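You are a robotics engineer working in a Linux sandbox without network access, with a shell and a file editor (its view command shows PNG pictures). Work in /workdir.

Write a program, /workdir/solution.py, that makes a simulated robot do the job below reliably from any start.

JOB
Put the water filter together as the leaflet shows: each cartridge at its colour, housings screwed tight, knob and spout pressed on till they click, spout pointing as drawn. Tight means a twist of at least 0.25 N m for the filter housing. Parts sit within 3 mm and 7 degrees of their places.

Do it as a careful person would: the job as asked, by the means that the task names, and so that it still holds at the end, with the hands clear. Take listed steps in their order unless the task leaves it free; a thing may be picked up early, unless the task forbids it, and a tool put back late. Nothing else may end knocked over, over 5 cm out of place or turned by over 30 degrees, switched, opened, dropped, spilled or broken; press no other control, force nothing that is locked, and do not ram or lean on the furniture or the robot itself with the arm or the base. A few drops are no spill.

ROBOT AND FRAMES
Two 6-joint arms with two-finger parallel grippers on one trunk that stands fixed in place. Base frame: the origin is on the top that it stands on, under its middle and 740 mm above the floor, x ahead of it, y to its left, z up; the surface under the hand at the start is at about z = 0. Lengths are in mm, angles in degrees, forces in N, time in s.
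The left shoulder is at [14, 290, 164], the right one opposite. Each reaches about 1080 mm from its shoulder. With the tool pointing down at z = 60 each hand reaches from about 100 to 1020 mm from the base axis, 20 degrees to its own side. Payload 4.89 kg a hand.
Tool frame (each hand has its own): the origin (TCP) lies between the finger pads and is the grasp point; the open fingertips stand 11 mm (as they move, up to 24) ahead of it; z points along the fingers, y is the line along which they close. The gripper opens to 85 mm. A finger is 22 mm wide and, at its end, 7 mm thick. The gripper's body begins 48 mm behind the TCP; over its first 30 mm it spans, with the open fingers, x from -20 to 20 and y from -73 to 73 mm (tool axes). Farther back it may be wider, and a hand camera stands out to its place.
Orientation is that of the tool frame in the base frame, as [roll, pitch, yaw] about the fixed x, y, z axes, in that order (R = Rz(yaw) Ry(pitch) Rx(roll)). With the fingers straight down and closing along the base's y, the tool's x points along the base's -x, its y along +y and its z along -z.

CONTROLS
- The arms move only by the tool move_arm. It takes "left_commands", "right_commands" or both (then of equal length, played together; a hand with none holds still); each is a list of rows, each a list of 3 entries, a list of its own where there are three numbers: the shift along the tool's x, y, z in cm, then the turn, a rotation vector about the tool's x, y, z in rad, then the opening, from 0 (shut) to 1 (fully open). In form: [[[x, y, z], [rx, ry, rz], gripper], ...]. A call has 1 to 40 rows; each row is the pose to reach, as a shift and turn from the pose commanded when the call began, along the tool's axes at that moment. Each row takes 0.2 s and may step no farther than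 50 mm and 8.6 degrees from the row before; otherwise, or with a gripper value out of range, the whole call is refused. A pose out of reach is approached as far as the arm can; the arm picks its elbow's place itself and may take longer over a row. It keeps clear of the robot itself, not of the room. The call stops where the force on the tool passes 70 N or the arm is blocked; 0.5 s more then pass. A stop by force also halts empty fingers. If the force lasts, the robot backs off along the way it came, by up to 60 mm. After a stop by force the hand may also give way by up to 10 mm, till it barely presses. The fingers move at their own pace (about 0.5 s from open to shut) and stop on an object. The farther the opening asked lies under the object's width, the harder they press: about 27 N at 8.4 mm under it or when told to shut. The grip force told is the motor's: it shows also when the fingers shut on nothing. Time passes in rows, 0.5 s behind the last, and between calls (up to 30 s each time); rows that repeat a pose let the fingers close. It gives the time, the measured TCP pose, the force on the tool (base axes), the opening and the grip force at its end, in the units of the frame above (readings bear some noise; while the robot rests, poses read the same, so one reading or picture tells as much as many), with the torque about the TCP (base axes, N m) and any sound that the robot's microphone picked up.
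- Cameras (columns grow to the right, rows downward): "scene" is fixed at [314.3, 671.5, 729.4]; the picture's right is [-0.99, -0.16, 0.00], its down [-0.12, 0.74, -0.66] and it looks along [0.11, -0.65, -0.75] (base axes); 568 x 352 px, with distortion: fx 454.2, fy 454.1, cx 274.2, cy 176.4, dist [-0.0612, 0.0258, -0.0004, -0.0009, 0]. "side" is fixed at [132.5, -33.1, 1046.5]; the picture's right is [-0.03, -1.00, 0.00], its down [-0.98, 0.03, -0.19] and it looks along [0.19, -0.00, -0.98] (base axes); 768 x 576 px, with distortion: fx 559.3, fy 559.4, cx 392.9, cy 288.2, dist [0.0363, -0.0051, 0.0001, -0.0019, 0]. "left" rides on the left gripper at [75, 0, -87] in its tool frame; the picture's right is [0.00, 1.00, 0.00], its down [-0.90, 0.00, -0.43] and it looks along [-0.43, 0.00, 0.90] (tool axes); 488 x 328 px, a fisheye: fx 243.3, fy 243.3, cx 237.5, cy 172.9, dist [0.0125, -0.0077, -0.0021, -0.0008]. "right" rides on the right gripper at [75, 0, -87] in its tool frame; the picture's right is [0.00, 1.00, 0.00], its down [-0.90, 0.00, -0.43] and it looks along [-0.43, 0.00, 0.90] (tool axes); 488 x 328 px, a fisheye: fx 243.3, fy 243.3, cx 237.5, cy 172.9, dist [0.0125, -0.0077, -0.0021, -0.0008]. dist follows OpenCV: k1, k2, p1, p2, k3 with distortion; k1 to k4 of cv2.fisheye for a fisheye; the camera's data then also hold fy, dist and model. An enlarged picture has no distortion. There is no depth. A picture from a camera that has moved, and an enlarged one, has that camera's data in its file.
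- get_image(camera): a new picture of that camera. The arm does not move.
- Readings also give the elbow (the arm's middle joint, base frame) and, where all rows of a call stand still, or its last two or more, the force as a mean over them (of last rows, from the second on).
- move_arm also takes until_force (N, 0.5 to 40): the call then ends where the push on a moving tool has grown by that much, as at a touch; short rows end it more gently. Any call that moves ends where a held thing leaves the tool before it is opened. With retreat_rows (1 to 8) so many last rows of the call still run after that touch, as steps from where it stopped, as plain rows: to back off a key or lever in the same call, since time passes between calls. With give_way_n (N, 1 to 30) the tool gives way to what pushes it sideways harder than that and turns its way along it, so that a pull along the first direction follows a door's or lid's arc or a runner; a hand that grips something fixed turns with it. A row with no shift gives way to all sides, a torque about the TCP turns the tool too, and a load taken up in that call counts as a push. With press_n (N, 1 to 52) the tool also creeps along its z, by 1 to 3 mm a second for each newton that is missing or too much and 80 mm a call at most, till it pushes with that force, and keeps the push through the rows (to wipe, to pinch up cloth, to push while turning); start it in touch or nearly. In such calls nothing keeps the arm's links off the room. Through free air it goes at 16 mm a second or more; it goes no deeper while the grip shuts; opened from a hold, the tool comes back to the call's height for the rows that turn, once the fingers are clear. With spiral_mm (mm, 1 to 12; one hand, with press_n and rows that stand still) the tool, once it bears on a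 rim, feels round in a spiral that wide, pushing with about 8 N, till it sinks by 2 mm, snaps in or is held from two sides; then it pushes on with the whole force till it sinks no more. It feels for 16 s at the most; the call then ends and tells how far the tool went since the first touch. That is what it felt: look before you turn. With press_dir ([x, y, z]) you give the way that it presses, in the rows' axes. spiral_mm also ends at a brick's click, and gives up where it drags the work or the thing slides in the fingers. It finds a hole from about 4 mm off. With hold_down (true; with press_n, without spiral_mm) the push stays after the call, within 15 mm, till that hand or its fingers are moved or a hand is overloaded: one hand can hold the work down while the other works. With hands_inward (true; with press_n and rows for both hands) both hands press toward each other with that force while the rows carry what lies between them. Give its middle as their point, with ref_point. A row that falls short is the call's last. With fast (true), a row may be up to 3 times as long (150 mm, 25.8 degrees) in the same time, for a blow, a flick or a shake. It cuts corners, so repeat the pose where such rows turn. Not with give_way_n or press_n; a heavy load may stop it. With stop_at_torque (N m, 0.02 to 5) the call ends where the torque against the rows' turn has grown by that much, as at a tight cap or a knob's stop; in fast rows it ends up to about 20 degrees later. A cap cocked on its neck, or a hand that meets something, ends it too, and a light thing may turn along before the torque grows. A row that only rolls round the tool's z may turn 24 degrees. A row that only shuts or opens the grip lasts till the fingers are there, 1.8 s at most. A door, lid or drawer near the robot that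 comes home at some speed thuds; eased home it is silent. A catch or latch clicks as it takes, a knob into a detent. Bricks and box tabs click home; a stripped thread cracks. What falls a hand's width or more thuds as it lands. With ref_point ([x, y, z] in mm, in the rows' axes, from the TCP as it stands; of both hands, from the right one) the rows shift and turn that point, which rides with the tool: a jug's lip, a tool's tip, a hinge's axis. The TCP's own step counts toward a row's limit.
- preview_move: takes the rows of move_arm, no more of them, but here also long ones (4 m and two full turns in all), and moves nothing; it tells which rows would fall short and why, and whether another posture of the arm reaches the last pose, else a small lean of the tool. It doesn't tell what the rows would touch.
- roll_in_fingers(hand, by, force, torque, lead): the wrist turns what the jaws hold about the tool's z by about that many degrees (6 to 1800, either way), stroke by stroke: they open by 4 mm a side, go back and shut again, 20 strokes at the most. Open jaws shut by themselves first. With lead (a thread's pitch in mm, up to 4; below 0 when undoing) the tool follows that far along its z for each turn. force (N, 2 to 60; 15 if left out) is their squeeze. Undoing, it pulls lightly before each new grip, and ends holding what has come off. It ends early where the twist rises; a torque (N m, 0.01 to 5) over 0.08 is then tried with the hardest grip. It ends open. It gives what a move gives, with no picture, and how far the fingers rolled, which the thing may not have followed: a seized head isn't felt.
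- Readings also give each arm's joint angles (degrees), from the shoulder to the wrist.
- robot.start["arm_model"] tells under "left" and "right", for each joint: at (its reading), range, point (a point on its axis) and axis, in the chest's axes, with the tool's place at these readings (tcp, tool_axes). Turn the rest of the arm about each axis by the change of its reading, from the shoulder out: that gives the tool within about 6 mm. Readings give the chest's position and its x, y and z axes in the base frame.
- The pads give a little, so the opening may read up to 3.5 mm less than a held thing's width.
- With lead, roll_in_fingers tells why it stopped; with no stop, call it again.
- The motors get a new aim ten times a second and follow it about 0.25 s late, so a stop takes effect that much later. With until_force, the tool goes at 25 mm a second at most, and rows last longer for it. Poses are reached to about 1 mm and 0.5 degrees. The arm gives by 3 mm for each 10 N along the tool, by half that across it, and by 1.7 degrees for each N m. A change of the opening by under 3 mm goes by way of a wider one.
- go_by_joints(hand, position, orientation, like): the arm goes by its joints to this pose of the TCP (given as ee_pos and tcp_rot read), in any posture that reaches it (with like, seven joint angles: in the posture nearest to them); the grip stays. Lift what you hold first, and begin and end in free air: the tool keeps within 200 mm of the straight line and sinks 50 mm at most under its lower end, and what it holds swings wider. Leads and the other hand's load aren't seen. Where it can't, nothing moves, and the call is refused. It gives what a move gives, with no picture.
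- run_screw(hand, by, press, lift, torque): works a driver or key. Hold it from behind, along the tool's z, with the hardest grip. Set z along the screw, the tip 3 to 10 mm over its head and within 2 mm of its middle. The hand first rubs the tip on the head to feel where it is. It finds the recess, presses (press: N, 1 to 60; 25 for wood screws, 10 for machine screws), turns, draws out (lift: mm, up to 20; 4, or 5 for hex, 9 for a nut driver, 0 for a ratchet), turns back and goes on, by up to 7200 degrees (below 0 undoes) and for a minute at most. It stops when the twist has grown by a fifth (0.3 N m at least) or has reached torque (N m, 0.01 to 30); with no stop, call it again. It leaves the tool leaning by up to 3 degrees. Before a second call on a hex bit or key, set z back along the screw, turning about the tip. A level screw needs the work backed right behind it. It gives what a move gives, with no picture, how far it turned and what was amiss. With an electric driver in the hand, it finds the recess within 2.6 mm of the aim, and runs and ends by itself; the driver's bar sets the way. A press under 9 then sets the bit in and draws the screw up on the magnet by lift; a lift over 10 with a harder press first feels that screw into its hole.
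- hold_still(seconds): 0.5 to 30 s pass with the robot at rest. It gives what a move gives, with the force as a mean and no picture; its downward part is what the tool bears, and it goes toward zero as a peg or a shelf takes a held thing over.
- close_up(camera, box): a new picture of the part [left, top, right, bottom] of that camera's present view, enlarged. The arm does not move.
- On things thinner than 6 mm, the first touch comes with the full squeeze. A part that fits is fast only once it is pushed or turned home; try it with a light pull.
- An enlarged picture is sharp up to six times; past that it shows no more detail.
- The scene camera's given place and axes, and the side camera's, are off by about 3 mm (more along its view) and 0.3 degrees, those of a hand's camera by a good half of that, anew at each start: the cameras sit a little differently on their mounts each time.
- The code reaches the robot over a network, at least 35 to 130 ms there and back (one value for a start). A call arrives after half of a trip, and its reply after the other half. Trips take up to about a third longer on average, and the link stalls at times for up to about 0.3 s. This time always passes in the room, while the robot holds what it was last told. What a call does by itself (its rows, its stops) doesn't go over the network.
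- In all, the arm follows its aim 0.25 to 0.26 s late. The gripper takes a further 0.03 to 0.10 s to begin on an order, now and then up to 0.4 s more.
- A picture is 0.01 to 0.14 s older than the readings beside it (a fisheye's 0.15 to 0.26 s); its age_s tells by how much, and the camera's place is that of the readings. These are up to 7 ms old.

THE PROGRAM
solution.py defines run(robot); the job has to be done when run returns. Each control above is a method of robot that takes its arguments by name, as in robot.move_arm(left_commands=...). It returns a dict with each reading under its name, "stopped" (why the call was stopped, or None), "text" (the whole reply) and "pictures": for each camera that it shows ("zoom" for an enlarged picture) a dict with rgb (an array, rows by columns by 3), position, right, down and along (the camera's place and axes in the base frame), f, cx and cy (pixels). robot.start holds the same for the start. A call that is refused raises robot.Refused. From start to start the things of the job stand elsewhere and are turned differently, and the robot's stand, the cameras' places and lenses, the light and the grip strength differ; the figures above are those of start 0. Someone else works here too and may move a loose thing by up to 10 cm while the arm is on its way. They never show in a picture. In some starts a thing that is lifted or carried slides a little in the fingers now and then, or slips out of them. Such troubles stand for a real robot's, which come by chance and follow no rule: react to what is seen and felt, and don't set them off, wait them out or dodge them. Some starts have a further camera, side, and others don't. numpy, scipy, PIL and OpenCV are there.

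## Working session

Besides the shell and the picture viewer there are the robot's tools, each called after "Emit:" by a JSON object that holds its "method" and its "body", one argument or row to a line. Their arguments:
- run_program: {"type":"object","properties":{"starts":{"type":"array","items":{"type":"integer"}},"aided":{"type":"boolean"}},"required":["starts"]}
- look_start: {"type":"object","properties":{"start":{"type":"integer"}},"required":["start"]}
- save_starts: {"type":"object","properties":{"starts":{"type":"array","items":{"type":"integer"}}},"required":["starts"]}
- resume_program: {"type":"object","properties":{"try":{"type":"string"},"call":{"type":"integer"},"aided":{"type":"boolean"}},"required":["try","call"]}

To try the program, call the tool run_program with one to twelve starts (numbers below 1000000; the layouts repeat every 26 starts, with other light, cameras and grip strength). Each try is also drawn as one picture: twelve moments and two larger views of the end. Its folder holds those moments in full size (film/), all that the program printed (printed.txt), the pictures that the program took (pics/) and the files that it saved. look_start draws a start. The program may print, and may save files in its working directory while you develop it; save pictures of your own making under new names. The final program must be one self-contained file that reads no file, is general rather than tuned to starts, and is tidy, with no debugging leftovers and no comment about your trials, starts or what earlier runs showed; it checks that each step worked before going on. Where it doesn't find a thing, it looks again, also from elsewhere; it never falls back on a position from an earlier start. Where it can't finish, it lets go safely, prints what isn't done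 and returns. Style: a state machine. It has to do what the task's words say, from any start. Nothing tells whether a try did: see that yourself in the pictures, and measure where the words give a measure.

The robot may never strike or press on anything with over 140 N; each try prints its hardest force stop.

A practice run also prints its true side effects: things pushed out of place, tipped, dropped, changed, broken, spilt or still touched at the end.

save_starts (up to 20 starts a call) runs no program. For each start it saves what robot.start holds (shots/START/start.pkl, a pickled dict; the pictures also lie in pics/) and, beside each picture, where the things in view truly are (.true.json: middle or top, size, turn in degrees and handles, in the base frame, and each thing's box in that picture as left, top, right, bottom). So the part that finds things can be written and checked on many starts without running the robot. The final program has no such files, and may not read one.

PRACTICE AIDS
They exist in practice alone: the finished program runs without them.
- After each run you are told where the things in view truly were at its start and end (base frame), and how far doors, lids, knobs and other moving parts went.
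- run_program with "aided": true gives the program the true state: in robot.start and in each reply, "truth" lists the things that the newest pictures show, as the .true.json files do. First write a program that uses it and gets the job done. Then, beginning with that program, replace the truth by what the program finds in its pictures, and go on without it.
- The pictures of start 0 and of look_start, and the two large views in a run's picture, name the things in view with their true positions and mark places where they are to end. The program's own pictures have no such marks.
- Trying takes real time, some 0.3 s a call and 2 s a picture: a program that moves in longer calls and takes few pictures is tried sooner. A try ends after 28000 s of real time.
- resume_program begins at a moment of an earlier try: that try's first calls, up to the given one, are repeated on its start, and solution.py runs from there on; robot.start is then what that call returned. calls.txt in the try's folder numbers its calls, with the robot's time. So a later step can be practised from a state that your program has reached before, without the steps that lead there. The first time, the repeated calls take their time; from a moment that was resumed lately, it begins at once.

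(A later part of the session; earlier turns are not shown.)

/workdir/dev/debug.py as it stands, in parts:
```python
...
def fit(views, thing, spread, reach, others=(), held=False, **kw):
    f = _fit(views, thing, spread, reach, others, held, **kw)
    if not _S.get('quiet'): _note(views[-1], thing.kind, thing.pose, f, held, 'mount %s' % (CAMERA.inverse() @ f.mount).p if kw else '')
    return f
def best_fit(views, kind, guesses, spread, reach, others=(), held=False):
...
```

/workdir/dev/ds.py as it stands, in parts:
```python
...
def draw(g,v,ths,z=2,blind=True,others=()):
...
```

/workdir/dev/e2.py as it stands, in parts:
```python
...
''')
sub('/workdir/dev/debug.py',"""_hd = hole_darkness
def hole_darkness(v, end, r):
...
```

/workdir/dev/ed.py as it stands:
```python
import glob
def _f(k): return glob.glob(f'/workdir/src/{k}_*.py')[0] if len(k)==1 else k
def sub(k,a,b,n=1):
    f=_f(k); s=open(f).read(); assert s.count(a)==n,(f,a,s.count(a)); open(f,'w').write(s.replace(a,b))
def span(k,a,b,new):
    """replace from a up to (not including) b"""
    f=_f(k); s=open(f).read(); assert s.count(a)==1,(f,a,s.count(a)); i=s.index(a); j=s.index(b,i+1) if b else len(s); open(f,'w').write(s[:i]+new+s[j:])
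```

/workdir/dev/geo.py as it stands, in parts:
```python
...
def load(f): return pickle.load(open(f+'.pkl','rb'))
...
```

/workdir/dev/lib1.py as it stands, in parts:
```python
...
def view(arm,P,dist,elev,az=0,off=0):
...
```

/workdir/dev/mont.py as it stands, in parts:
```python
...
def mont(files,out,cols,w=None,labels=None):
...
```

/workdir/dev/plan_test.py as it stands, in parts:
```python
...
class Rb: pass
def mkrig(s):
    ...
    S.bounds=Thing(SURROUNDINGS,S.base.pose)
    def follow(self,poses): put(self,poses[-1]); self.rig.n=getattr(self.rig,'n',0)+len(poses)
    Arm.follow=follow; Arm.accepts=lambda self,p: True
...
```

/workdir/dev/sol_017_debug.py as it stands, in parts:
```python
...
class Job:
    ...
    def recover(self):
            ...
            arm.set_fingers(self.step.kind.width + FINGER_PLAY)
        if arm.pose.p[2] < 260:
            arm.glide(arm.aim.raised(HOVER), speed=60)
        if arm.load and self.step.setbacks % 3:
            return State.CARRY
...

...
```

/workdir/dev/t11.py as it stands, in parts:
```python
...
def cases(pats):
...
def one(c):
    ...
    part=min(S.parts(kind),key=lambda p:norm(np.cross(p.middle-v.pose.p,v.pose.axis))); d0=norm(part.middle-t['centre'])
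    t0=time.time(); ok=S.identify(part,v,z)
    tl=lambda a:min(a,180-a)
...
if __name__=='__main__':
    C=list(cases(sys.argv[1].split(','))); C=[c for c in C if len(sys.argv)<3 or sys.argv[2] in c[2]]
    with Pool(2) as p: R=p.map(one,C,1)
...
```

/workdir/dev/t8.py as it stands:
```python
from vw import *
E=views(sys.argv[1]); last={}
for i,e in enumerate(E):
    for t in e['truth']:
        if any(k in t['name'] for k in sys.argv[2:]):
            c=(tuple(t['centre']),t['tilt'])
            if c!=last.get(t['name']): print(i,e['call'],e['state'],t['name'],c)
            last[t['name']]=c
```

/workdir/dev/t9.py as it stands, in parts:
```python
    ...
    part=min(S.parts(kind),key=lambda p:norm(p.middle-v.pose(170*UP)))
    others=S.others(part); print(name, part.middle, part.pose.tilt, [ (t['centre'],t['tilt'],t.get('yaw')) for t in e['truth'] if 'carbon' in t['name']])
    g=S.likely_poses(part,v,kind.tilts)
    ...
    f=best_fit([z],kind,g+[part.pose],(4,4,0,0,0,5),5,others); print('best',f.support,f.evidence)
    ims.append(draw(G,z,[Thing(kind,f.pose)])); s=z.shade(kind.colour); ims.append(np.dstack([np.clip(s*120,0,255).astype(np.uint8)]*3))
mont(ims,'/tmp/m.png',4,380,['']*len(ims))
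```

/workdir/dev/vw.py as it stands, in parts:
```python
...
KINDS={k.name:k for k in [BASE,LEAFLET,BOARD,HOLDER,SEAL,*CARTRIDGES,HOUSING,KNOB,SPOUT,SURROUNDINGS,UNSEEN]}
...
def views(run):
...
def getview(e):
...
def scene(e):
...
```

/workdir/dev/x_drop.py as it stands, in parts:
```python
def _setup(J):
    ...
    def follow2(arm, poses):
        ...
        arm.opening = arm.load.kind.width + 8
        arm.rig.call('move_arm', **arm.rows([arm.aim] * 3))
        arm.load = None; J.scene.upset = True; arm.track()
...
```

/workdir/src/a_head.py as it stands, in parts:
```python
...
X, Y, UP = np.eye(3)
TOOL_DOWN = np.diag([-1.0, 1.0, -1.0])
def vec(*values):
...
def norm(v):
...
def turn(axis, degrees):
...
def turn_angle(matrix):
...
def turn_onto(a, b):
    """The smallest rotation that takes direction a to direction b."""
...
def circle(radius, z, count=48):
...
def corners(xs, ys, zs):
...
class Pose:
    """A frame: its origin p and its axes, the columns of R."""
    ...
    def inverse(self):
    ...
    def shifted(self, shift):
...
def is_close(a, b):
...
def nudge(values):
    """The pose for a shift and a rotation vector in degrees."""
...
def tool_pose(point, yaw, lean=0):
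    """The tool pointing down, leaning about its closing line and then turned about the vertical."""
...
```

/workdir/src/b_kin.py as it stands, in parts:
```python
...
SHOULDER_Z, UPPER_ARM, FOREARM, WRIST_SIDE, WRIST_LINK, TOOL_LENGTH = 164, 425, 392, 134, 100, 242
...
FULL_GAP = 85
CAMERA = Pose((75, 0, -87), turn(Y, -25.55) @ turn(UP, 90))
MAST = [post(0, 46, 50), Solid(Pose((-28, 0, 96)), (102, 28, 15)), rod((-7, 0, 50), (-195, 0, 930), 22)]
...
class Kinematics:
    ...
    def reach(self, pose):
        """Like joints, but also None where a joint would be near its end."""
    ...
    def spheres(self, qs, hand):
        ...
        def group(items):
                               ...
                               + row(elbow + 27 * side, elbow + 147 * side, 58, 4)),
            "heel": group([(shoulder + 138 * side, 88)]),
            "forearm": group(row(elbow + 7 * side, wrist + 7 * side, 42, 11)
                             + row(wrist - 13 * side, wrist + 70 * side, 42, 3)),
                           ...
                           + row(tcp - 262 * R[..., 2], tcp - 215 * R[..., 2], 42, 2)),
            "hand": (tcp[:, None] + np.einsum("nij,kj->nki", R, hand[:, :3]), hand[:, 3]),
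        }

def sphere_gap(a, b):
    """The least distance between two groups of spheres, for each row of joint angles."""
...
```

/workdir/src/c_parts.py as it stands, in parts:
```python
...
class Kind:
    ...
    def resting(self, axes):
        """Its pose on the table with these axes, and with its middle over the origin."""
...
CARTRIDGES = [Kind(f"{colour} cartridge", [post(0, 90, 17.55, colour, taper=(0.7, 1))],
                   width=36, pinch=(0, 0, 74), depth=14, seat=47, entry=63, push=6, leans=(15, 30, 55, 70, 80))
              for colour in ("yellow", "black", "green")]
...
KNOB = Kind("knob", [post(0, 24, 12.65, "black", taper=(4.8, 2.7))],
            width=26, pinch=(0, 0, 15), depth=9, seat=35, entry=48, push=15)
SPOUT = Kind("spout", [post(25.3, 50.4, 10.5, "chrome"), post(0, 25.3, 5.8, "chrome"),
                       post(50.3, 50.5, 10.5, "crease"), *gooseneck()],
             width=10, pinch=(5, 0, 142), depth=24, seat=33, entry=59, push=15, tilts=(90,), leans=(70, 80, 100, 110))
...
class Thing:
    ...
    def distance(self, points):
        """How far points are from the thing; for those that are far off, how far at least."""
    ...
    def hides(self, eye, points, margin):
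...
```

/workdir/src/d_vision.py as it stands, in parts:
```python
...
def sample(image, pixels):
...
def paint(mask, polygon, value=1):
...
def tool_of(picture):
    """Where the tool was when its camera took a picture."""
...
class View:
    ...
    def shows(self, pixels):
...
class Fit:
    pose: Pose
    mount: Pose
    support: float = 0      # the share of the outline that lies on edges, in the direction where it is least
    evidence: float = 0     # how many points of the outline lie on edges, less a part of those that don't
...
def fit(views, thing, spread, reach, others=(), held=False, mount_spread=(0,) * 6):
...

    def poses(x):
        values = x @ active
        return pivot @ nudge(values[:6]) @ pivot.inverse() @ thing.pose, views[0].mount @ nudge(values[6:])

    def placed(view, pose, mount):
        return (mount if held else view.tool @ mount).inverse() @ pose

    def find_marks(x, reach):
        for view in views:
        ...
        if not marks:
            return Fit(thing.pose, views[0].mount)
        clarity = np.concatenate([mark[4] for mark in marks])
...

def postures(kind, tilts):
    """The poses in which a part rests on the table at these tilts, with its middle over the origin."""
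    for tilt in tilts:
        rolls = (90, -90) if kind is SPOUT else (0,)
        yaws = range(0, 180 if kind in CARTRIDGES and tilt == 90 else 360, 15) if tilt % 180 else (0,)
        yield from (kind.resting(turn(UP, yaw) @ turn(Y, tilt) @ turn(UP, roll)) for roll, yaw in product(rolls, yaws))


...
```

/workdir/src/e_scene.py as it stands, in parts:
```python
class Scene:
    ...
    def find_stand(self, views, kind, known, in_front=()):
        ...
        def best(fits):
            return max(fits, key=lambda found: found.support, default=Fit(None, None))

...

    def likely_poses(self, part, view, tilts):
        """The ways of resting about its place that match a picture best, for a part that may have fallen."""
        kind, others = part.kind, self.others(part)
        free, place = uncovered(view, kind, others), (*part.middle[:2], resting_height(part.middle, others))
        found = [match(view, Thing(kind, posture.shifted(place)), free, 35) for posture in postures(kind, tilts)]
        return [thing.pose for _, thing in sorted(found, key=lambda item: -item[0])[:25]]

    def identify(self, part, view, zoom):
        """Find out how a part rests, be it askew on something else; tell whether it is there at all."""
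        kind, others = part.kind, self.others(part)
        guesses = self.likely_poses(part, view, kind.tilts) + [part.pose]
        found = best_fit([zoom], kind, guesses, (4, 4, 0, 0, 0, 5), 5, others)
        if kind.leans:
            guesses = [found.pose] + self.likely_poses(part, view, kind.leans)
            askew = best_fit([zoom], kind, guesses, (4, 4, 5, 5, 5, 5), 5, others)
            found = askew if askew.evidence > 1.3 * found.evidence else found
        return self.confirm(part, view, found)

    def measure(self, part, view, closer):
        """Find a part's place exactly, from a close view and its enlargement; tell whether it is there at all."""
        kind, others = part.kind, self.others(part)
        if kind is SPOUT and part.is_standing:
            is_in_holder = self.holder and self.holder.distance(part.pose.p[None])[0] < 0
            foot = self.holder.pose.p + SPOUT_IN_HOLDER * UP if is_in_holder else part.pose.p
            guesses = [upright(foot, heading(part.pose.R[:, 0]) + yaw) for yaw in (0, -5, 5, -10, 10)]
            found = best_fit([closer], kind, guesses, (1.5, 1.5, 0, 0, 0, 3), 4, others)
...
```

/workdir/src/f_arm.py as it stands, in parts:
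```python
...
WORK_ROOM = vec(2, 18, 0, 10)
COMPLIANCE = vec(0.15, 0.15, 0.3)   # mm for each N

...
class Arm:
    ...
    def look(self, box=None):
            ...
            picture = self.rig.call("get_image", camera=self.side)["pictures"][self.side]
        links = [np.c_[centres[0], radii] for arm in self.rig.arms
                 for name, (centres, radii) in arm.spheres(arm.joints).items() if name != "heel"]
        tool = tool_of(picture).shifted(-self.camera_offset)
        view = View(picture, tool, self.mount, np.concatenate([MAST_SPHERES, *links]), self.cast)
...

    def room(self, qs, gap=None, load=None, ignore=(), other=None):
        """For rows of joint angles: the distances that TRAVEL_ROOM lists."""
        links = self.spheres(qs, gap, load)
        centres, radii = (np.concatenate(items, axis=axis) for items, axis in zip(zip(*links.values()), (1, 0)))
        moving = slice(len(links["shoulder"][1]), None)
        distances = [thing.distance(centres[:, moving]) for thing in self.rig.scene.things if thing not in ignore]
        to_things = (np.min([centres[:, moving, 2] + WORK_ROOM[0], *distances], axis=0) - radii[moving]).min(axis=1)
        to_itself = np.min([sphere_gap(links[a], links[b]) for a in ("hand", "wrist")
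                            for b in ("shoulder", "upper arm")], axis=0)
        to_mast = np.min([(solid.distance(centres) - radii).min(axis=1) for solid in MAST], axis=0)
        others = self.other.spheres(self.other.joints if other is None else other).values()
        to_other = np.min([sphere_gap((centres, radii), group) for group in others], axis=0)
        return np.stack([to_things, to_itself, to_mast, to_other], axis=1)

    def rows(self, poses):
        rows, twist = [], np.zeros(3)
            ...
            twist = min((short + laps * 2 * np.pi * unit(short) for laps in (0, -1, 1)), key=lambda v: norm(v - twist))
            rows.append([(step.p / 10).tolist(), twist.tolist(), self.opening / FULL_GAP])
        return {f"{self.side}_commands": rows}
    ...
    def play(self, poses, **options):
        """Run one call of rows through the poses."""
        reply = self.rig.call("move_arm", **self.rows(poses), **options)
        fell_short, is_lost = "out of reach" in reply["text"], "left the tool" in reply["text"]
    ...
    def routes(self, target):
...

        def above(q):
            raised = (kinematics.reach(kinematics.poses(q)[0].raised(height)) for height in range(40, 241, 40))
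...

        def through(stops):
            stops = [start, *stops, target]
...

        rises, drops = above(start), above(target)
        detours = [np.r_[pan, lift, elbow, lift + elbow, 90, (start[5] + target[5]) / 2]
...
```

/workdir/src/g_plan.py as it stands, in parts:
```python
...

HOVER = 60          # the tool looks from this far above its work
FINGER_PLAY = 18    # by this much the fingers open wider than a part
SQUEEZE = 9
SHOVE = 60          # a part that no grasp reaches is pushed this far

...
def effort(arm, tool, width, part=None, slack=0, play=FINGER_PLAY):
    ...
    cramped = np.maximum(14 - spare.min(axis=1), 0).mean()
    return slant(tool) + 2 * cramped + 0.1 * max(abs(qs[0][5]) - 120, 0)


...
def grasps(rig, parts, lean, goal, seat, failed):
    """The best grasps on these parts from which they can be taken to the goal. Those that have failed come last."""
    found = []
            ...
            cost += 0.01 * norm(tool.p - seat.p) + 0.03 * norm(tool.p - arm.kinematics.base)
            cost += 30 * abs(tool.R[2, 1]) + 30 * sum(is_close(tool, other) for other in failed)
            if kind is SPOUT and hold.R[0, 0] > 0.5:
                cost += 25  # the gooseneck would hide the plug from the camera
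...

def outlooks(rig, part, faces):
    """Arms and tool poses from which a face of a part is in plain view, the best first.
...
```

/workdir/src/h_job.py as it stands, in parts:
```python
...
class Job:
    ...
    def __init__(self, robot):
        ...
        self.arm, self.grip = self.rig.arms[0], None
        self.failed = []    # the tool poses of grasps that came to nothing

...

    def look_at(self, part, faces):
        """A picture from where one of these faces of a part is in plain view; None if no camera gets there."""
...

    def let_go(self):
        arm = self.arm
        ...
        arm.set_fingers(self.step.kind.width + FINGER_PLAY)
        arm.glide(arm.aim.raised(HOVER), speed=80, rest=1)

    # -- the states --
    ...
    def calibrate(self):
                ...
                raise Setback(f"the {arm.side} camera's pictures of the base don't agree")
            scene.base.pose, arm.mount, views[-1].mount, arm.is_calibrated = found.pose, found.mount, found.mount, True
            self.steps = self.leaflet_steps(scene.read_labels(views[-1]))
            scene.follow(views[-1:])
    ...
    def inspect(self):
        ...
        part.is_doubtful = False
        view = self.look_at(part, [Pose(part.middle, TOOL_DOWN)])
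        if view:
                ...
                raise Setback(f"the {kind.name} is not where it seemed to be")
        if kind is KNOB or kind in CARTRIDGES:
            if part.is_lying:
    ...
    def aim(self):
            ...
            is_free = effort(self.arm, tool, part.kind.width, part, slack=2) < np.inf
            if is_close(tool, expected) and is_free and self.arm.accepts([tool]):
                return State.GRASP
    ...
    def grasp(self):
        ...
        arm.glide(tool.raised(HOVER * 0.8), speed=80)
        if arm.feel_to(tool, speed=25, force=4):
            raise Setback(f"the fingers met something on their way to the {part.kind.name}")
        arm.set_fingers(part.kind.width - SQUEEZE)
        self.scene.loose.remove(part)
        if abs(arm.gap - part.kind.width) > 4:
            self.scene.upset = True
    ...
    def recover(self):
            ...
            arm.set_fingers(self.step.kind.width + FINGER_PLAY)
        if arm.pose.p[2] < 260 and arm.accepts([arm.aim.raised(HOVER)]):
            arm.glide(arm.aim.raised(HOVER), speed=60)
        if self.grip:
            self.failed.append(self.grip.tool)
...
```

View /tmp/m.png

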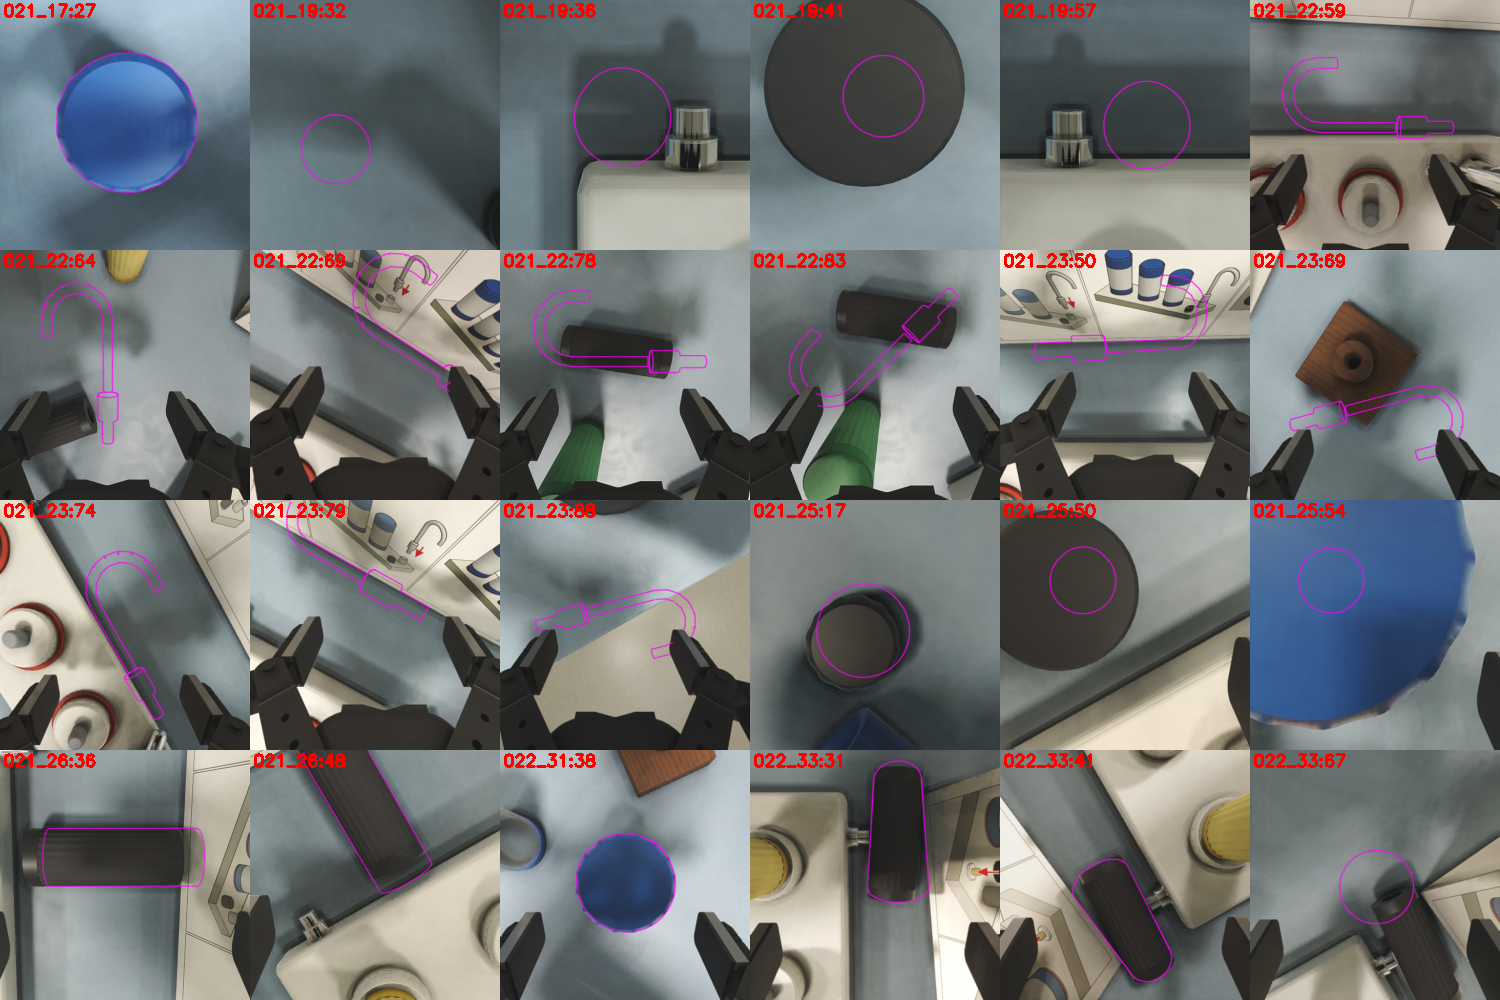

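```bash
cd /workdir/dev; cat > /tmp/e1.py <<'E'
import sys; sys.path.insert(0,'/workdir/dev')
from ed import *
# link ends
sub('b','''            "heel": group([(shoulder + 138 * side, 88)]),
''','')
sub('b','''            "hand": (tcp[:, None]''','''            "link ends": group([(shoulder + 138 * side, 88), (wrist + 7 * side, 86), (wrist + 70 * side, 60),
                                (corner, 60), (corner + WRIST_LINK * link, 55)]),
            "hand": (tcp[:, None]''')
span('f','    def room(self, qs','    def rows(','''    def room(self, qs, gap=None, load=None, ignore=(), other=None):
        """For rows of joint angles: the distances that TRAVEL_ROOM lists."""
        links = self.spheres(qs, gap, load)
        centres, radii = joined(links, without="shoulder")
        distances = [thing.distance(centres) for thing in self.rig.scene.things if thing not in ignore]
        to_things = (np.min([centres[..., 2] + WORK_ROOM[0], *distances], axis=0) - radii).min(axis=1)
        to_itself = np.min([sphere_gap(links[a], links[b]) for a in ("hand", "wrist")
                            for b in ("shoulder", "upper arm")], axis=0)
        centres, radii = joined(links, without="link ends")
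        to_mast = np.min([(solid.distance(centres) - radii).min(axis=1) for solid in MAST], axis=0)
        others = joined(self.other.spheres(self.other.joints if other is None else other), without="link ends")
        return np.stack([to_things, to_itself, to_mast, sphere_gap((centres, radii), others)], axis=1)

''')
sub('b','''def sphere_gap(a, b):''','''def joined(groups, without):
    """All groups of spheres but one, as one group."""
    centres, radii = zip(*(group for name, group in groups.items() if name != without))
    return np.concatenate(centres, axis=1), np.concatenate(radii)


def sphere_gap(a, b):''')
span('f','        links = [np.c_[centres[0], radii]','        tool = tool_of(picture).shifted','''        arms = (joined(arm.spheres(arm.joints), without="link ends") for arm in self.rig.arms)
        links = [np.c_[centres[0], radii] for centres, radii in arms]
''')
# routes
sub('f','''    def rows(self, poses):''','''    def rows(self, poses, opening):''')
sub('f','twist.tolist(), self.opening / FULL_GAP])','twist.tolist(), opening / FULL_GAP])')
sub('f','self.rig.call("move_arm", **self.rows(poses), **options)','self.rig.call("move_arm", **self.rows(poses, self.opening), **options)')
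span('f','        def above(q):','        def through(stops):','''        def away(q, back):
            """Ways to leave a pose: straight up, or else back along the fingers and then up."""
            pose = kinematics.poses(q)[0] @ Pose((0, 0, -back))
            raised = (kinematics.reach(pose.raised(height)) for height in range(0 if back else 40, 241, 40))
            stops = list(takewhile(lambda stop: stop is not None, raised))
            return [stops[:count] for count in (0, 1, 3, 6) if count <= len(stops)]

''')
span('f','        rises, drops = above(start), above(target)','    def follow(','''        detours = [[np.r_[pan, lift, elbow, lift + elbow, 90, (start[5] + target[5]) / 2]]
                   for pan in (start[0], (start[0] + target[0]) / 2, target[0], 10)
                   for lift, elbow in ((-20, 100), (10, 65), (-20, 60))]
        for back, middles in product((0, 60), ([[]], detours)):
            paths = [through(rise + middle + drop[::-1])
                     for rise, middle, drop in product(away(start, back), middles, away(target, 0))]
            yield from (path for path in sorted(paths, key=len) if self.is_clear(path, gap))

    def refusal(self, poses):
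        """The first of these poses that the robot itself finds out of its reach, if any."""
        picked = [poses[i] for i in np.unique(np.linspace(0, len(poses) - 1, MOST_ROWS).round().astype(int))]
        widest = max(self.opening, self.load.kind.width + FINGER_PLAY if self.load else 0)
        try:
            reply = self.rig.call("preview_move", **self.rows(picked, widest))
        except self.rig.robot.Refused:
            return picked[len(picked) // 2]
        short = re.search(r"fall short: row (\\d+)", reply["text"])
        return short and picked[int(short[1]) - 1]

    def travel(self, goal, then=()):
        """Go round all that is in the way to a pose, if the poses in `then` can be reached from it."""
        target, barred = self.kinematics.reach(goal), []
        for path in self.routes(target) if target is not None else ():
            poses = self.kinematics.poses(path[1:])
            if any(is_close(pose, bar) for pose, bar in product(poses, barred)):
                continue
            barred.append(self.refusal([*poses, *then]))
            if not barred[-1]:
                self.follow(poses)
                return True
            if len(barred) > 10 or any(is_close(pose, barred[-1]) for pose in (goal, *then)):
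                break
        return False

    def withdraw(self):
        """Draw the hand up from its work or, where the arm is too cramped for that, back."""
        for goal in (self.aim.raised(HOVER), self.aim @ Pose((0, 0, -HOVER))):
            if not self.refusal([goal]):
                self.glide(goal, speed=70, rest=1)
                break

''')
sub('f','''COMPLIANCE = vec''','''HOVER = 60                          # the tool looks from this far above its work
FINGER_PLAY = 18                    # by this much the fingers open wider than a part
COMPLIANCE = vec''')
sub('g','''HOVER = 60          # the tool looks from this far above its work
FINGER_PLAY = 18    # by this much the fingers open wider than a part
SQUEEZE = 9
''','''SQUEEZE = 9         # the fingers are told to shut this much under a part's width
''')
sub('h','''        arm.glide(arm.aim.raised(HOVER), speed=80, rest=1)
''','''        arm.withdraw()
''')
sub('h','''        if arm.pose.p[2] < 260 and arm.accepts([arm.aim.raised(HOVER)]):
            arm.glide(arm.aim.raised(HOVER), speed=60)
''','''        if arm.pose.p[2] < 260:
            arm.withdraw()
''')
sub('h','is_free and self.arm.accepts([tool]):','is_free and not self.arm.refusal([tool]):')
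sub('h','''        if arm.feel_to(tool, speed=25, force=4):
            raise Setback(f"the fingers met something on their way to the {part.kind.name}")
''','''        if arm.feel_to(tool, speed=25, force=4):
            if norm(arm.pose.p - tool.p) > 4:
                raise Setback(f"the fingers met something on their way to the {part.kind.name}")
            arm.glide(arm.aim.raised(2))
''')
sub('g','''    return slant(tool) + 2 * cramped + 0.1 * max(abs(qs[0][5]) - 120, 0)
''','''    elbow, swing, roll = qs[0][[2, 4, 5]]
    folded = np.maximum([elbow - 145, abs(swing - 90) - 40, 0.1 * (abs(roll) - 120)], 0).sum()
    return slant(tool) + 2 * cramped + folded
''')
sub('g','''Those that have failed come last."""''','''Those that have failed come last,
    and are left out after the second time.
    """''')
sub('g','''            cost += 30 * abs(tool.R[2, 1]) + 30 * sum(is_close(tool, other) for other in failed)
''','''            cost += 30 * abs(tool.R[2, 1]) + (0, 30, np.inf)[min(sum(is_close(tool, other) for other in failed), 2)]
''')
# fits over views of both hands
span('d','    def poses(x):','    def find_marks(','''    def poses(x):
        values = x @ active
        return pivot @ nudge(values[:6]) @ pivot.inverse() @ thing.pose, nudge(values[6:])

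    def placed(view, pose, mount_error):
        return ((view.mount if held else view.pose) @ mount_error).inverse() @ pose

''')
sub('d','return Fit(thing.pose, views[0].mount)','return Fit(thing.pose)')
sub('d','''    mount: Pose
    support''','''    mount_error: Pose = Pose()
    support''')
sub('e','default=Fit(None, None)','default=Fit(None)')
sub('h','''            scene.base.pose, arm.mount, views[-1].mount, arm.is_calibrated = found.pose, found.mount, found.mount, True
''','''            scene.base.pose, arm.is_calibrated = found.pose, True
            arm.mount = views[-1].mount = arm.mount @ found.mount_error
''')
sub('/workdir/dev/debug.py',"(CAMERA.inverse() @ f.mount).p","f.mount_error.p")
sub('/workdir/dev/x_drop.py',"arm.rows([arm.aim] * 3)","arm.rows([arm.aim] * 3, arm.opening)")
span('e','    def likely_poses(','    def measure(','''    def likely_poses(self, part, view, tilts):
        """The ways of resting about its place that match a picture best, for a part that may have fallen."""
        kind, others = part.kind, self.others(part)
        free, place = uncovered(view, kind, others), (*part.middle[:2], resting_height(part.middle, others))
        found = [match(view, Thing(kind, posture.shifted(place)), free, 55) for posture in postures(kind, tilts)]
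        return [thing.pose for _, thing in sorted(found, key=lambda item: -item[0])[:25]]

    def identify(self, part, view, zooms):
        """Find out how a part rests, be it askew on something else; tell whether it is there at all.

        The last of the enlarged pictures is taken from the view.
        """
        kind, others = part.kind, self.others(part)
        guesses = self.likely_poses(part, view, kind.tilts)
        best = Pose(Thing(kind, guesses[0]).middle)
        guesses += [best @ nudge(shift) @ best.inverse() @ guesses[0]
                    for shift in corners((-6, 0, 6), (-6, 0, 6), (-7, 7)) @ np.eye(6)[[0, 1, 5]]]
        found = best_fit(zooms, kind, guesses + [part.pose], (4, 4, 0, 0, 0, 5), 5, others)
        if kind.leans and len(zooms) > 1:
            guesses = [found.pose] + self.likely_poses(part, view, kind.leans)
            askew = best_fit(zooms, kind, guesses, (4, 4, 5, 5, 5, 5), 5, others)
            found = askew if askew.evidence > 1.3 * max(found.evidence, 10) else found
        return self.confirm(part, view, found)

''')
E
python3 /tmp/e1.py; grep -n "accepts\|\.mount\b" ../src/*.py | cut -c1-150; grep -n "accepts\|refusal\|travel" plan_test.py plan2.py | cut -c1-160
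```

```text
../src/d_vision.py:32:        self.tool, self.mount = tool, mount
../src/d_vision.py:48:        return self.tool @ self.mount
../src/d_vision.py:204:        return ((view.mount if held else view.pose) @ mount_error).inverse() @ pose
../src/f_arm.py:42:        self.mount, self.cast, self.is_calibrated = CAMERA, None, False
../src/f_arm.py:79:        view = View(picture, tool, self.mount, np.concatenate([MAST_SPHERES, *links]), self.cast)
../src/f_arm.py:180:        """Rows of joint angles that lead from a to b in steps that the arm accepts."""
../src/h_job.py:195:            arm.mount = views[-1].mount = arm.mount @ found.mount_error
../src/h_job.py:206:            self.scene.mount(seated[0], self.steps.pop(0).spot)
plan_test.py:14:    Arm.follow=follow; Arm.accepts=lambda self,p: True
plan_test.py:25:        arm=J.rig.arms[hand]; arm.other.park(); o+='+' if arm.travel(tool_pose(point,yaw,lean)) else '-'
plan_test.py:28:        for point,yaw in MOUNT_VIEWS: o+='+' if arm.travel(S.base.pose@tool_pose(point,yaw)) else '-'
plan2.py:14:                    if arm.travel(a.raised(HOVER)): break
```

```bash
cd /workdir/dev; cat > /tmp/e2.py <<'E'
import sys; sys.path.insert(0,'/workdir/dev')
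from ed import *
span('g','def outlooks(',None,'''def outlooks(rig, part, faces, angle, tried):
    """Arms and tool poses from which a face of a part is seen at about this angle to its axis, the best first.

    Each face is given as a pose whose z points into it. The poses that have been tried come later.
    """
    found = []
    for face, yaw, lean, distance in product(faces, range(0, 360, 30), (-20, 0, 20), (170, 240, 330)):
        camera = tool_pose((0, 0, 0), yaw, lean) @ CAMERA
        eye, off = face.p - distance * camera.axis, abs(turn_angle(turn_onto(face.axis, camera.axis)) - angle)
        if off < 57 and not any(thing.hides(eye, face.p[None] + 10 * UP, 5)[0] for thing in rig.scene.others(part)):
            tool = tool_pose(eye - camera.p, yaw, lean)
            cost = distance + 3 * off + 50 * sum(turn_angle(tool.R.T @ pose.R) < 10 and norm(tool.p - pose.p) < 50
                                                 for pose in tried)
            found += [(cost + 0.1 * (norm(tool.p - arm.pose.p) + norm(tool.p - arm.kinematics.base)), arm, tool)
                      for arm in rig.arms]
    return ((arm, tool) for _, arm, tool in sorted(found, key=lambda item: item[0])
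            if effort(arm, tool, FULL_GAP, slack=-10, play=0) < np.inf)


''')
span('h','    def look_at(','    def let_go(','''    def look_at(self, part, faces, angle=0):
        """A picture that shows one of these faces of a part; None if no camera gets there."""
        for self.arm, tool in islice(outlooks(self.rig, part, faces, angle, self.tried), 12):
            self.arm.other.park()
            self.arm.opening = FULL_GAP
            if self.arm.travel(tool):
                self.tried.append(tool)
                return self.arm.look()
        return None

''')
s=open('/workdir/src/h_job.py').read().replace('self.failed = []    # the tool poses of grasps that came to nothing','self.tried = []     # tool poses of looks, shoves and failed grasps, which had better not be repeated').replace('self.failed','self.tried'); open('/workdir/src/h_job.py','w').write(s)
span('h','        view = self.look_at(part, [Pose(part.middle, TOOL_DOWN)])','        if kind is KNOB or kind in CARTRIDGES','''        top, around = [Pose(part.middle, TOOL_DOWN)], np.r_[part.middle + circle(kind.height / 2 + 30, 0), part.skin]
        zooms = []
        for angle in (45, 0):
            view = self.look_at(part, top, angle)
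            if view:
                zooms.append(self.arm.zoom(view, around))
        if view and not scene.identify(part, view, zooms):
            raise Setback(f"the {kind.name} is not where it seemed to be")
''')
E
python3 /tmp/e2.py; sed -i 's/Arm.accepts=lambda self,p: True/Arm.refusal=lambda self,p: None/' plan_test.py
python3 - <<'E'
s=open('/workdir/dev/t11.py').read()
s=s.replace("t0=time.time(); ok=S.identify(part,v,z)","nx=[getview(x) for x in V[i+2:i+3] if x['state'] in('inspect','aim') and x['view']['is_fisheye']]\n    t0=time.time(); ok=S.identify(part,v,nx+[z])")
s=s.replace("C=[c for c in C if len(sys.argv)<3 or sys.argv[2] in c[2]]","C=[c for c in C if re.search(sys.argv[2],c[2])]")
open('/workdir/dev/t11.py','w').write(s)
E
export OMP_NUM_THREADS=1; time python3 t11.py 021,022 'cartridge|housing|knob|seal'
```

```text
021_start19 32 knob False guess off 1851 err 1850.6 tilt 0/90 1s
021_start19 36 knob True guess off 1623 err 1619.5 tilt 90/90 2s
021_start19 41 knob False guess off 1770 err 1770.1 tilt 0/90 3s
021_start19 57 knob False guess off 1592 err 1591.7 tilt 0/90 2s
021_start21 44 green cartridge False guess off 21 err 21.4 tilt 0/31 1s
021_start21 63 green cartridge True guess off 26 err 19.8 tilt 0/31 2s
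021_start25 17 knob True guess off 4 err 0.8 tilt 90/0 2s
021_start25 50 knob False guess off 355 err 355.0 tilt 0/0 2s
021_start25 54 knob False guess off 176 err 176.2 tilt 0/0 2s
021_start26 48 black cartridge True guess off 41 err 9.3 tilt 90/90 1s
022_start33 41 black cartridge True guess off 42 err 21.8 tilt 59/90 5s
022_start33 67 black cartridge False guess off 71 err 70.7 tilt 0/90 2s
132 cases 12 bad; mean time 4.8
real	5m30.373s
user	8m50.545s
sys	0m4.138s
```

```bash
cd /workdir/dev; sed -i "s/s=z.shade(kind.colour)/s=v.shade(kind.colour)/; s/if 'carbon' in t\['name'\]/if 'carbon' in t['name'] or 'knob' in t['name']/" t9.py; python3 t9.py 022_start33 41; cp /tmp/m.png /tmp/m1.png;  python3 t9.py 021_start25 17; python3 -c "
import cv2,numpy as np
a,b=cv2.imread('/tmp/m1.png'),cv2.imread('/tmp/m.png'); cv2.imwrite('/tmp/m.png',np.hstack([a[:,:760],b[:,:760]]))"
```

```text
black cartridge [476.18 291.61  45.  ] 0.0 [([492.0, 320.0, 18.0], 90, -3.0), ([269.0, 51.0, 12.0], 0, 118.0)]
[473.2  319.37  17.55] 90 90 -> [473.88 320.81  17.55] 88 0.01 -10
[475.76 285.33  45.  ] 0 0 -> [476.84 285.96  45.  ] 0 0.04 -10
[500.99 324.05  17.55] 90 105 -> [499.5  321.62  17.55] 102 0.08 -14
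[474.28 324.67  17.55] 90 75 -> [471.43 323.58  17.55] 76 0.02 -15
best 0.013206340049518935 -10.002071
knob [151.38  -4.82  12.  ] 0.0 [([413.0, 238.0, 45.0], 0, 115.0), ([150.0, -9.0, 12.0], 0, 140.0)]
[154.04  -2.48  12.65] 90 -30 -> [153.24  -3.55  12.65] -28 0.12 -1
[155.34  -3.34  12.65] 90 -45 -> [155.13  -3.75  12.65] -46 0.11 -6
[154.66  -2.12  12.  ] 0 0 -> [154.54  -3.85  12.  ] 0 0.16 -5
[152.84  -3.17  12.65] 90 -15 -> [152.59  -3.77  12.65] -15 0.16 1
best 0.20391530617254094 17.52832
```

View /tmp/m.png

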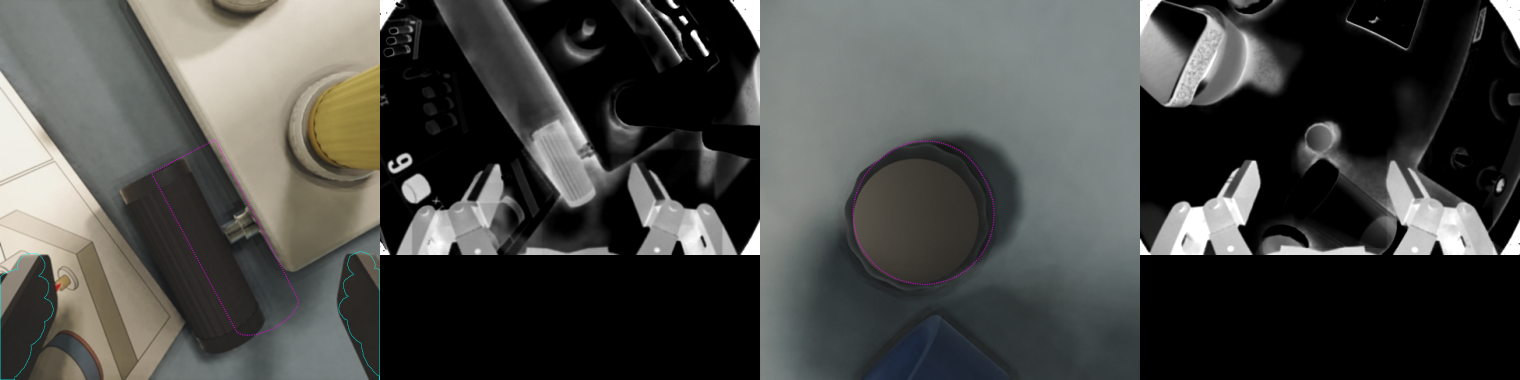

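```bash
cd /workdir/dev; cat > /tmp/e3.py <<'E'
import sys; sys.path.insert(0,'/workdir/dev')
from ed import *
sub('d','''def postures(kind, tilts):
    """The poses in which a part rests on the table at these tilts, with its middle over the origin."""
    for tilt in tilts:
        rolls = (90, -90) if kind is SPOUT else (0,)
        yaws = range(0, 180 if kind in CARTRIDGES and tilt == 90 else 360, 15) if tilt % 180 else (0,)
        yield from (kind.resting(turn(UP, yaw) @ turn(Y, tilt) @ turn(UP, roll)) for roll, yaw in product(rolls, yaws))
''','''def postures(kind, tilts, step=15):
    """The poses in which a part rests on the table at these tilts, with its middle over the origin."""
    for tilt in tilts:
        rolls = (90, -90) if kind is SPOUT else (0,)
        yaws = range(0, 180 if kind in CARTRIDGES and tilt == 90 else 360, step) if tilt % 180 else (0,)
        yield from (kind.resting(turn(UP, yaw) @ turn(Y, tilt) @ turn(UP, roll)) for roll, yaw in product(rolls, yaws))


def grain(image):
    """The edges of a picture as vectors of twice their angle, so that it does not matter which side is darker."""
    across, down = (cv2.Sobel(np.atleast_3d(image), cv2.CV_32F, *order).reshape(*image.shape[:2], -1) / 8
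                    for order in ((1, 0), (0, 1)))
    doubled = np.stack([across ** 2 - down ** 2, 2 * across * down], axis=-1).mean(axis=2)
    return doubled / (norm(doubled)[..., None] + EPS ** 2)


def find_lying(view, kind, around, reach):
    """Poses in which a part may lie within reach of a point, going by its outline from above; the best first."""
    cell, half = CELL, kind.height / 2 + 20
    steps = np.arange(-reach - half, reach + half, cell)
    pixels = view.project(np.stack(np.meshgrid(around[0] + steps, around[1] + steps, kind.width / 2), axis=-1)[:, :, 0])
    edges = cv2.GaussianBlur(grain(sample(view.light, pixels)) * view.shows(pixels)[..., None], (0, 0), BLUR)
    found = []
    for posture in postures(kind, [90], step=4):
        shape = np.zeros((int(2 * half / cell),) * 2, np.float32)
        for solid in kind.solids:
            paint(shape, cv2.convexHull(np.float32(posture(solid.hull)[:, :2] + half) / cell))
        stencil = grain(cv2.GaussianBlur(shape, (0, 0), 0.8) / 4)
        _, score, _, (column, row) = cv2.minMaxLoc(cv2.matchTemplate(edges, stencil, cv2.TM_CCORR))
        place = around[:2] + steps[[column, row]] + half
        found.append((score / norm(stencil).sum(), posture.shifted((*place, 0))))
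    return sorted(found, key=lambda item: -item[0])
EPS, CELL, BLUR = 0.02, 1.5, 1
''')
E
python3 /tmp/e3.py; python3 t8.py 021_start22 spout | tail -3;  python3 t8.py 021_start23 spout | tail -3; grep DROP ../runs/021_start2[23]/log.txt; cat > t12.py <<'E'
from t11 import *
def two(c):
    run,i,name,t=c; V=views(run); e=V[i]; v=getview(e); S=scene(e); kind=KINDS[name]
    part=min(S.parts(kind),key=lambda p:norm(np.cross(p.middle-v.pose.p,v.pose.axis)))
    t0=time.time(); F=find_lying(v,kind,part.middle,55); T=Thing(kind,F[0][1])
    return run,i,name,F[0][0],norm((T.middle-t['centre'])[:2]),time.time()-t0,draw(G,v,[T],z=1,blind=False)
if __name__=='__main__':
    C=[c for c in cases(['021','022']) if re.search('cartridge|housing',c[2]) and abs(c[3]['tilt']-90)<8]
    with Pool(2) as p: R=p.map(two,C,1)
    bad=[r for r in R if r[4]>6]
    for r in bad: print(*r[:3],'%.2f err %.1f'%r[3:5])
    print(len(R),len(bad),np.percentile([r[3] for r in R],[0,10,50,90]),np.median([r[4] for r in R]),np.mean([r[5] for r in R]))
    if bad: mont([r[6] for r in bad[:12]],'/tmp/m.png',4,370,[f'{r[0][:3]}_{r[0][9:]}:{r[1]}' for r in bad[:12]])
E
export OMP_NUM_THREADS=1; python3 t12.py
```

```text
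42 198 survey filter spout ((430.0, -44.0, 40.0), 95)
59 271 inspect filter spout ((426.0, -45.0, 71.0), 56)
61 279 survey filter spout ((422.0, -47.0, 46.0), 123)
2 13 calibrate spout holder ((540.0, -223.0, 23.0), 0)
43 203 survey filter spout ((364.0, -74.0, 25.0), 93)
45 211 aim spout holder ((539.0, -223.0, 23.0), 0)
../runs/021_start22/log.txt:DROP seal at [270.6 247.4  67.2] row 0 of 6
../runs/021_start22/log.txt:DROP seal at [247.3 184.1  65.6] row 0 of 6
../runs/021_start22/log.txt:DROP seal at [290.6  94.8  77.7] row 5 of 12
../runs/021_start22/log.txt:DROP spout at [429.7  13.2  77. ] row 5 of 5
../runs/021_start23/log.txt:DROP seal at [237.8 220.9  65.7] row 0 of 6
../runs/021_start23/log.txt:DROP seal at [294.2 127.5 104.4] row 7 of 14
../runs/021_start23/log.txt:DROP seal at [278.5 117.3  66.2] row 0 of 7
../runs/021_start23/log.txt:DROP spout at [398.1 -33.6  78.5] row 6 of 6
021_start15 31 yellow cartridge 0.43 err 15.1
021_start17 35 housing 0.40 err 12.0
021_start18 40 green cartridge 0.67 err 6.1
021_start20 91 yellow cartridge 0.40 err 30.1
021_start26 31 black cartridge 0.57 err 37.4
021_start26 36 black cartridge 0.58 err 6.0
021_start26 48 black cartridge 0.63 err 7.5
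022_start27 34 housing 0.43 err 8.5
022_start27 45 housing 0.51 err 26.7
022_start28 17 yellow cartridge 0.58 err 6.2
022_start29 28 housing 0.34 err 71.7
022_start29 40 housing 0.34 err 9.8
022_start31 26 housing 0.44 err 14.2
022_start31 48 housing 0.45 err 10.1
022_start32 17 housing 0.44 err 8.7
022_start32 30 housing 0.49 err 7.7
022_start33 67 black cartridge 0.36 err 15.3
022_start34 17 housing 0.35 err 6.5
022_start34 28 housing 0.46 err 13.2
022_start34 39 housing 0.38 err 10.9
022_start36 29 housing 0.44 err 11.6
022_start36 48 housing 0.43 err 10.2
022_start37 17 yellow cartridge 0.67 err 6.0
60 23 [0.34 0.4  0.61 0.7 ] 5.210964419495456 0.23309422334035237
```

View /tmp/m.png

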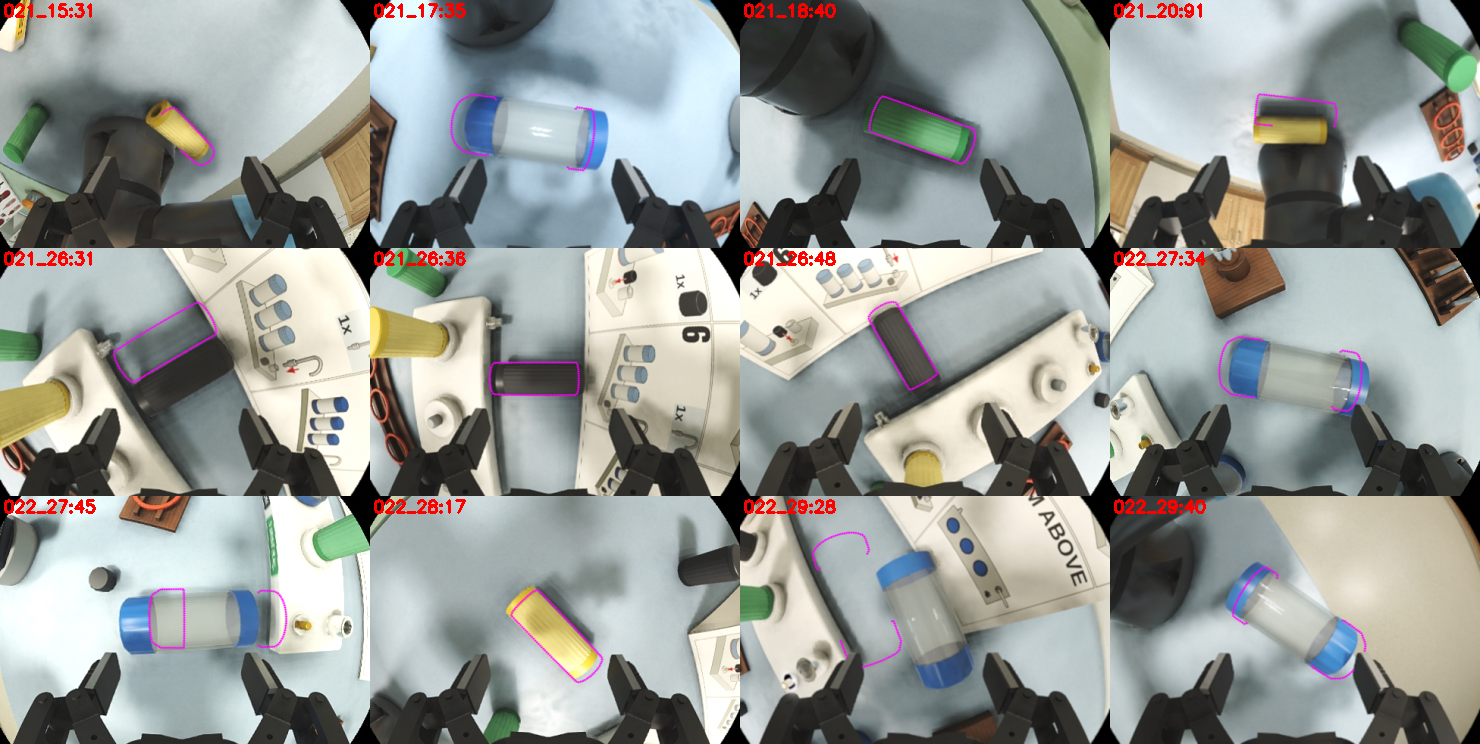

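```bash
cd /workdir/dev; cat > t13.py <<'E'
from vw import *
import time
ims=[];lab=[]
for a in sys.argv[1:]:
    run,i=a.split(':'); e=views(run)[int(i)]; v=getview(e); t0=time.time()
    tr=[t for t in e['truth'] if t['name']=='filter spout']
    F=find_lying(v,SPOUT,vec(330,0,0),330); T=Thing(SPOUT,F[0][1]); print(a,[(t['centre'],t['tilt']) for t in tr],[(round(s,2),Thing(SPOUT,p).middle[:2].round().tolist()) for s,p in F[:4]],'%.1fs'%(time.time()-t0))
    ims.append(draw(G,v,[T],z=2,blind=False)); lab.append(a)
mont(ims,'/tmp/m.png',2,750,lab)
E
python3 t13.py 021_start22:41 021_start22:42 021_start23:42 021_start23:43
```

```text
021_start22:41 [([454.0, -217.0, 101.0], 1)] [(np.float32(0.32), [505.0, -294.0]), (np.float32(0.31), [504.0, -292.0]), (np.float32(0.3), [505.0, -292.0]), (np.float32(0.29), [494.0, -244.0])] 6.1s
021_start22:42 [([430.0, -44.0, 40.0], 95)] [(np.float32(0.47), [286.0, 212.0]), (np.float32(0.43), [288.0, 214.0]), (np.float32(0.42), [285.0, 210.0]), (np.float32(0.4), [234.0, 234.0])] 4.5s
021_start23:42 [([549.0, -250.0, 101.0], 1)] [(np.float32(0.29), [567.0, -285.0]), (np.float32(0.28), [564.0, -291.0]), (np.float32(0.28), [568.0, -280.0]), (np.float32(0.28), [570.0, -330.0])] 5.0s
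021_start23:43 [([364.0, -74.0, 25.0], 93)] [(np.float32(0.44), [255.0, 182.0]), (np.float32(0.43), [352.0, -40.0]), (np.float32(0.42), [254.0, 177.0]), (np.float32(0.42), [356.0, -40.0])] 4.3s
```

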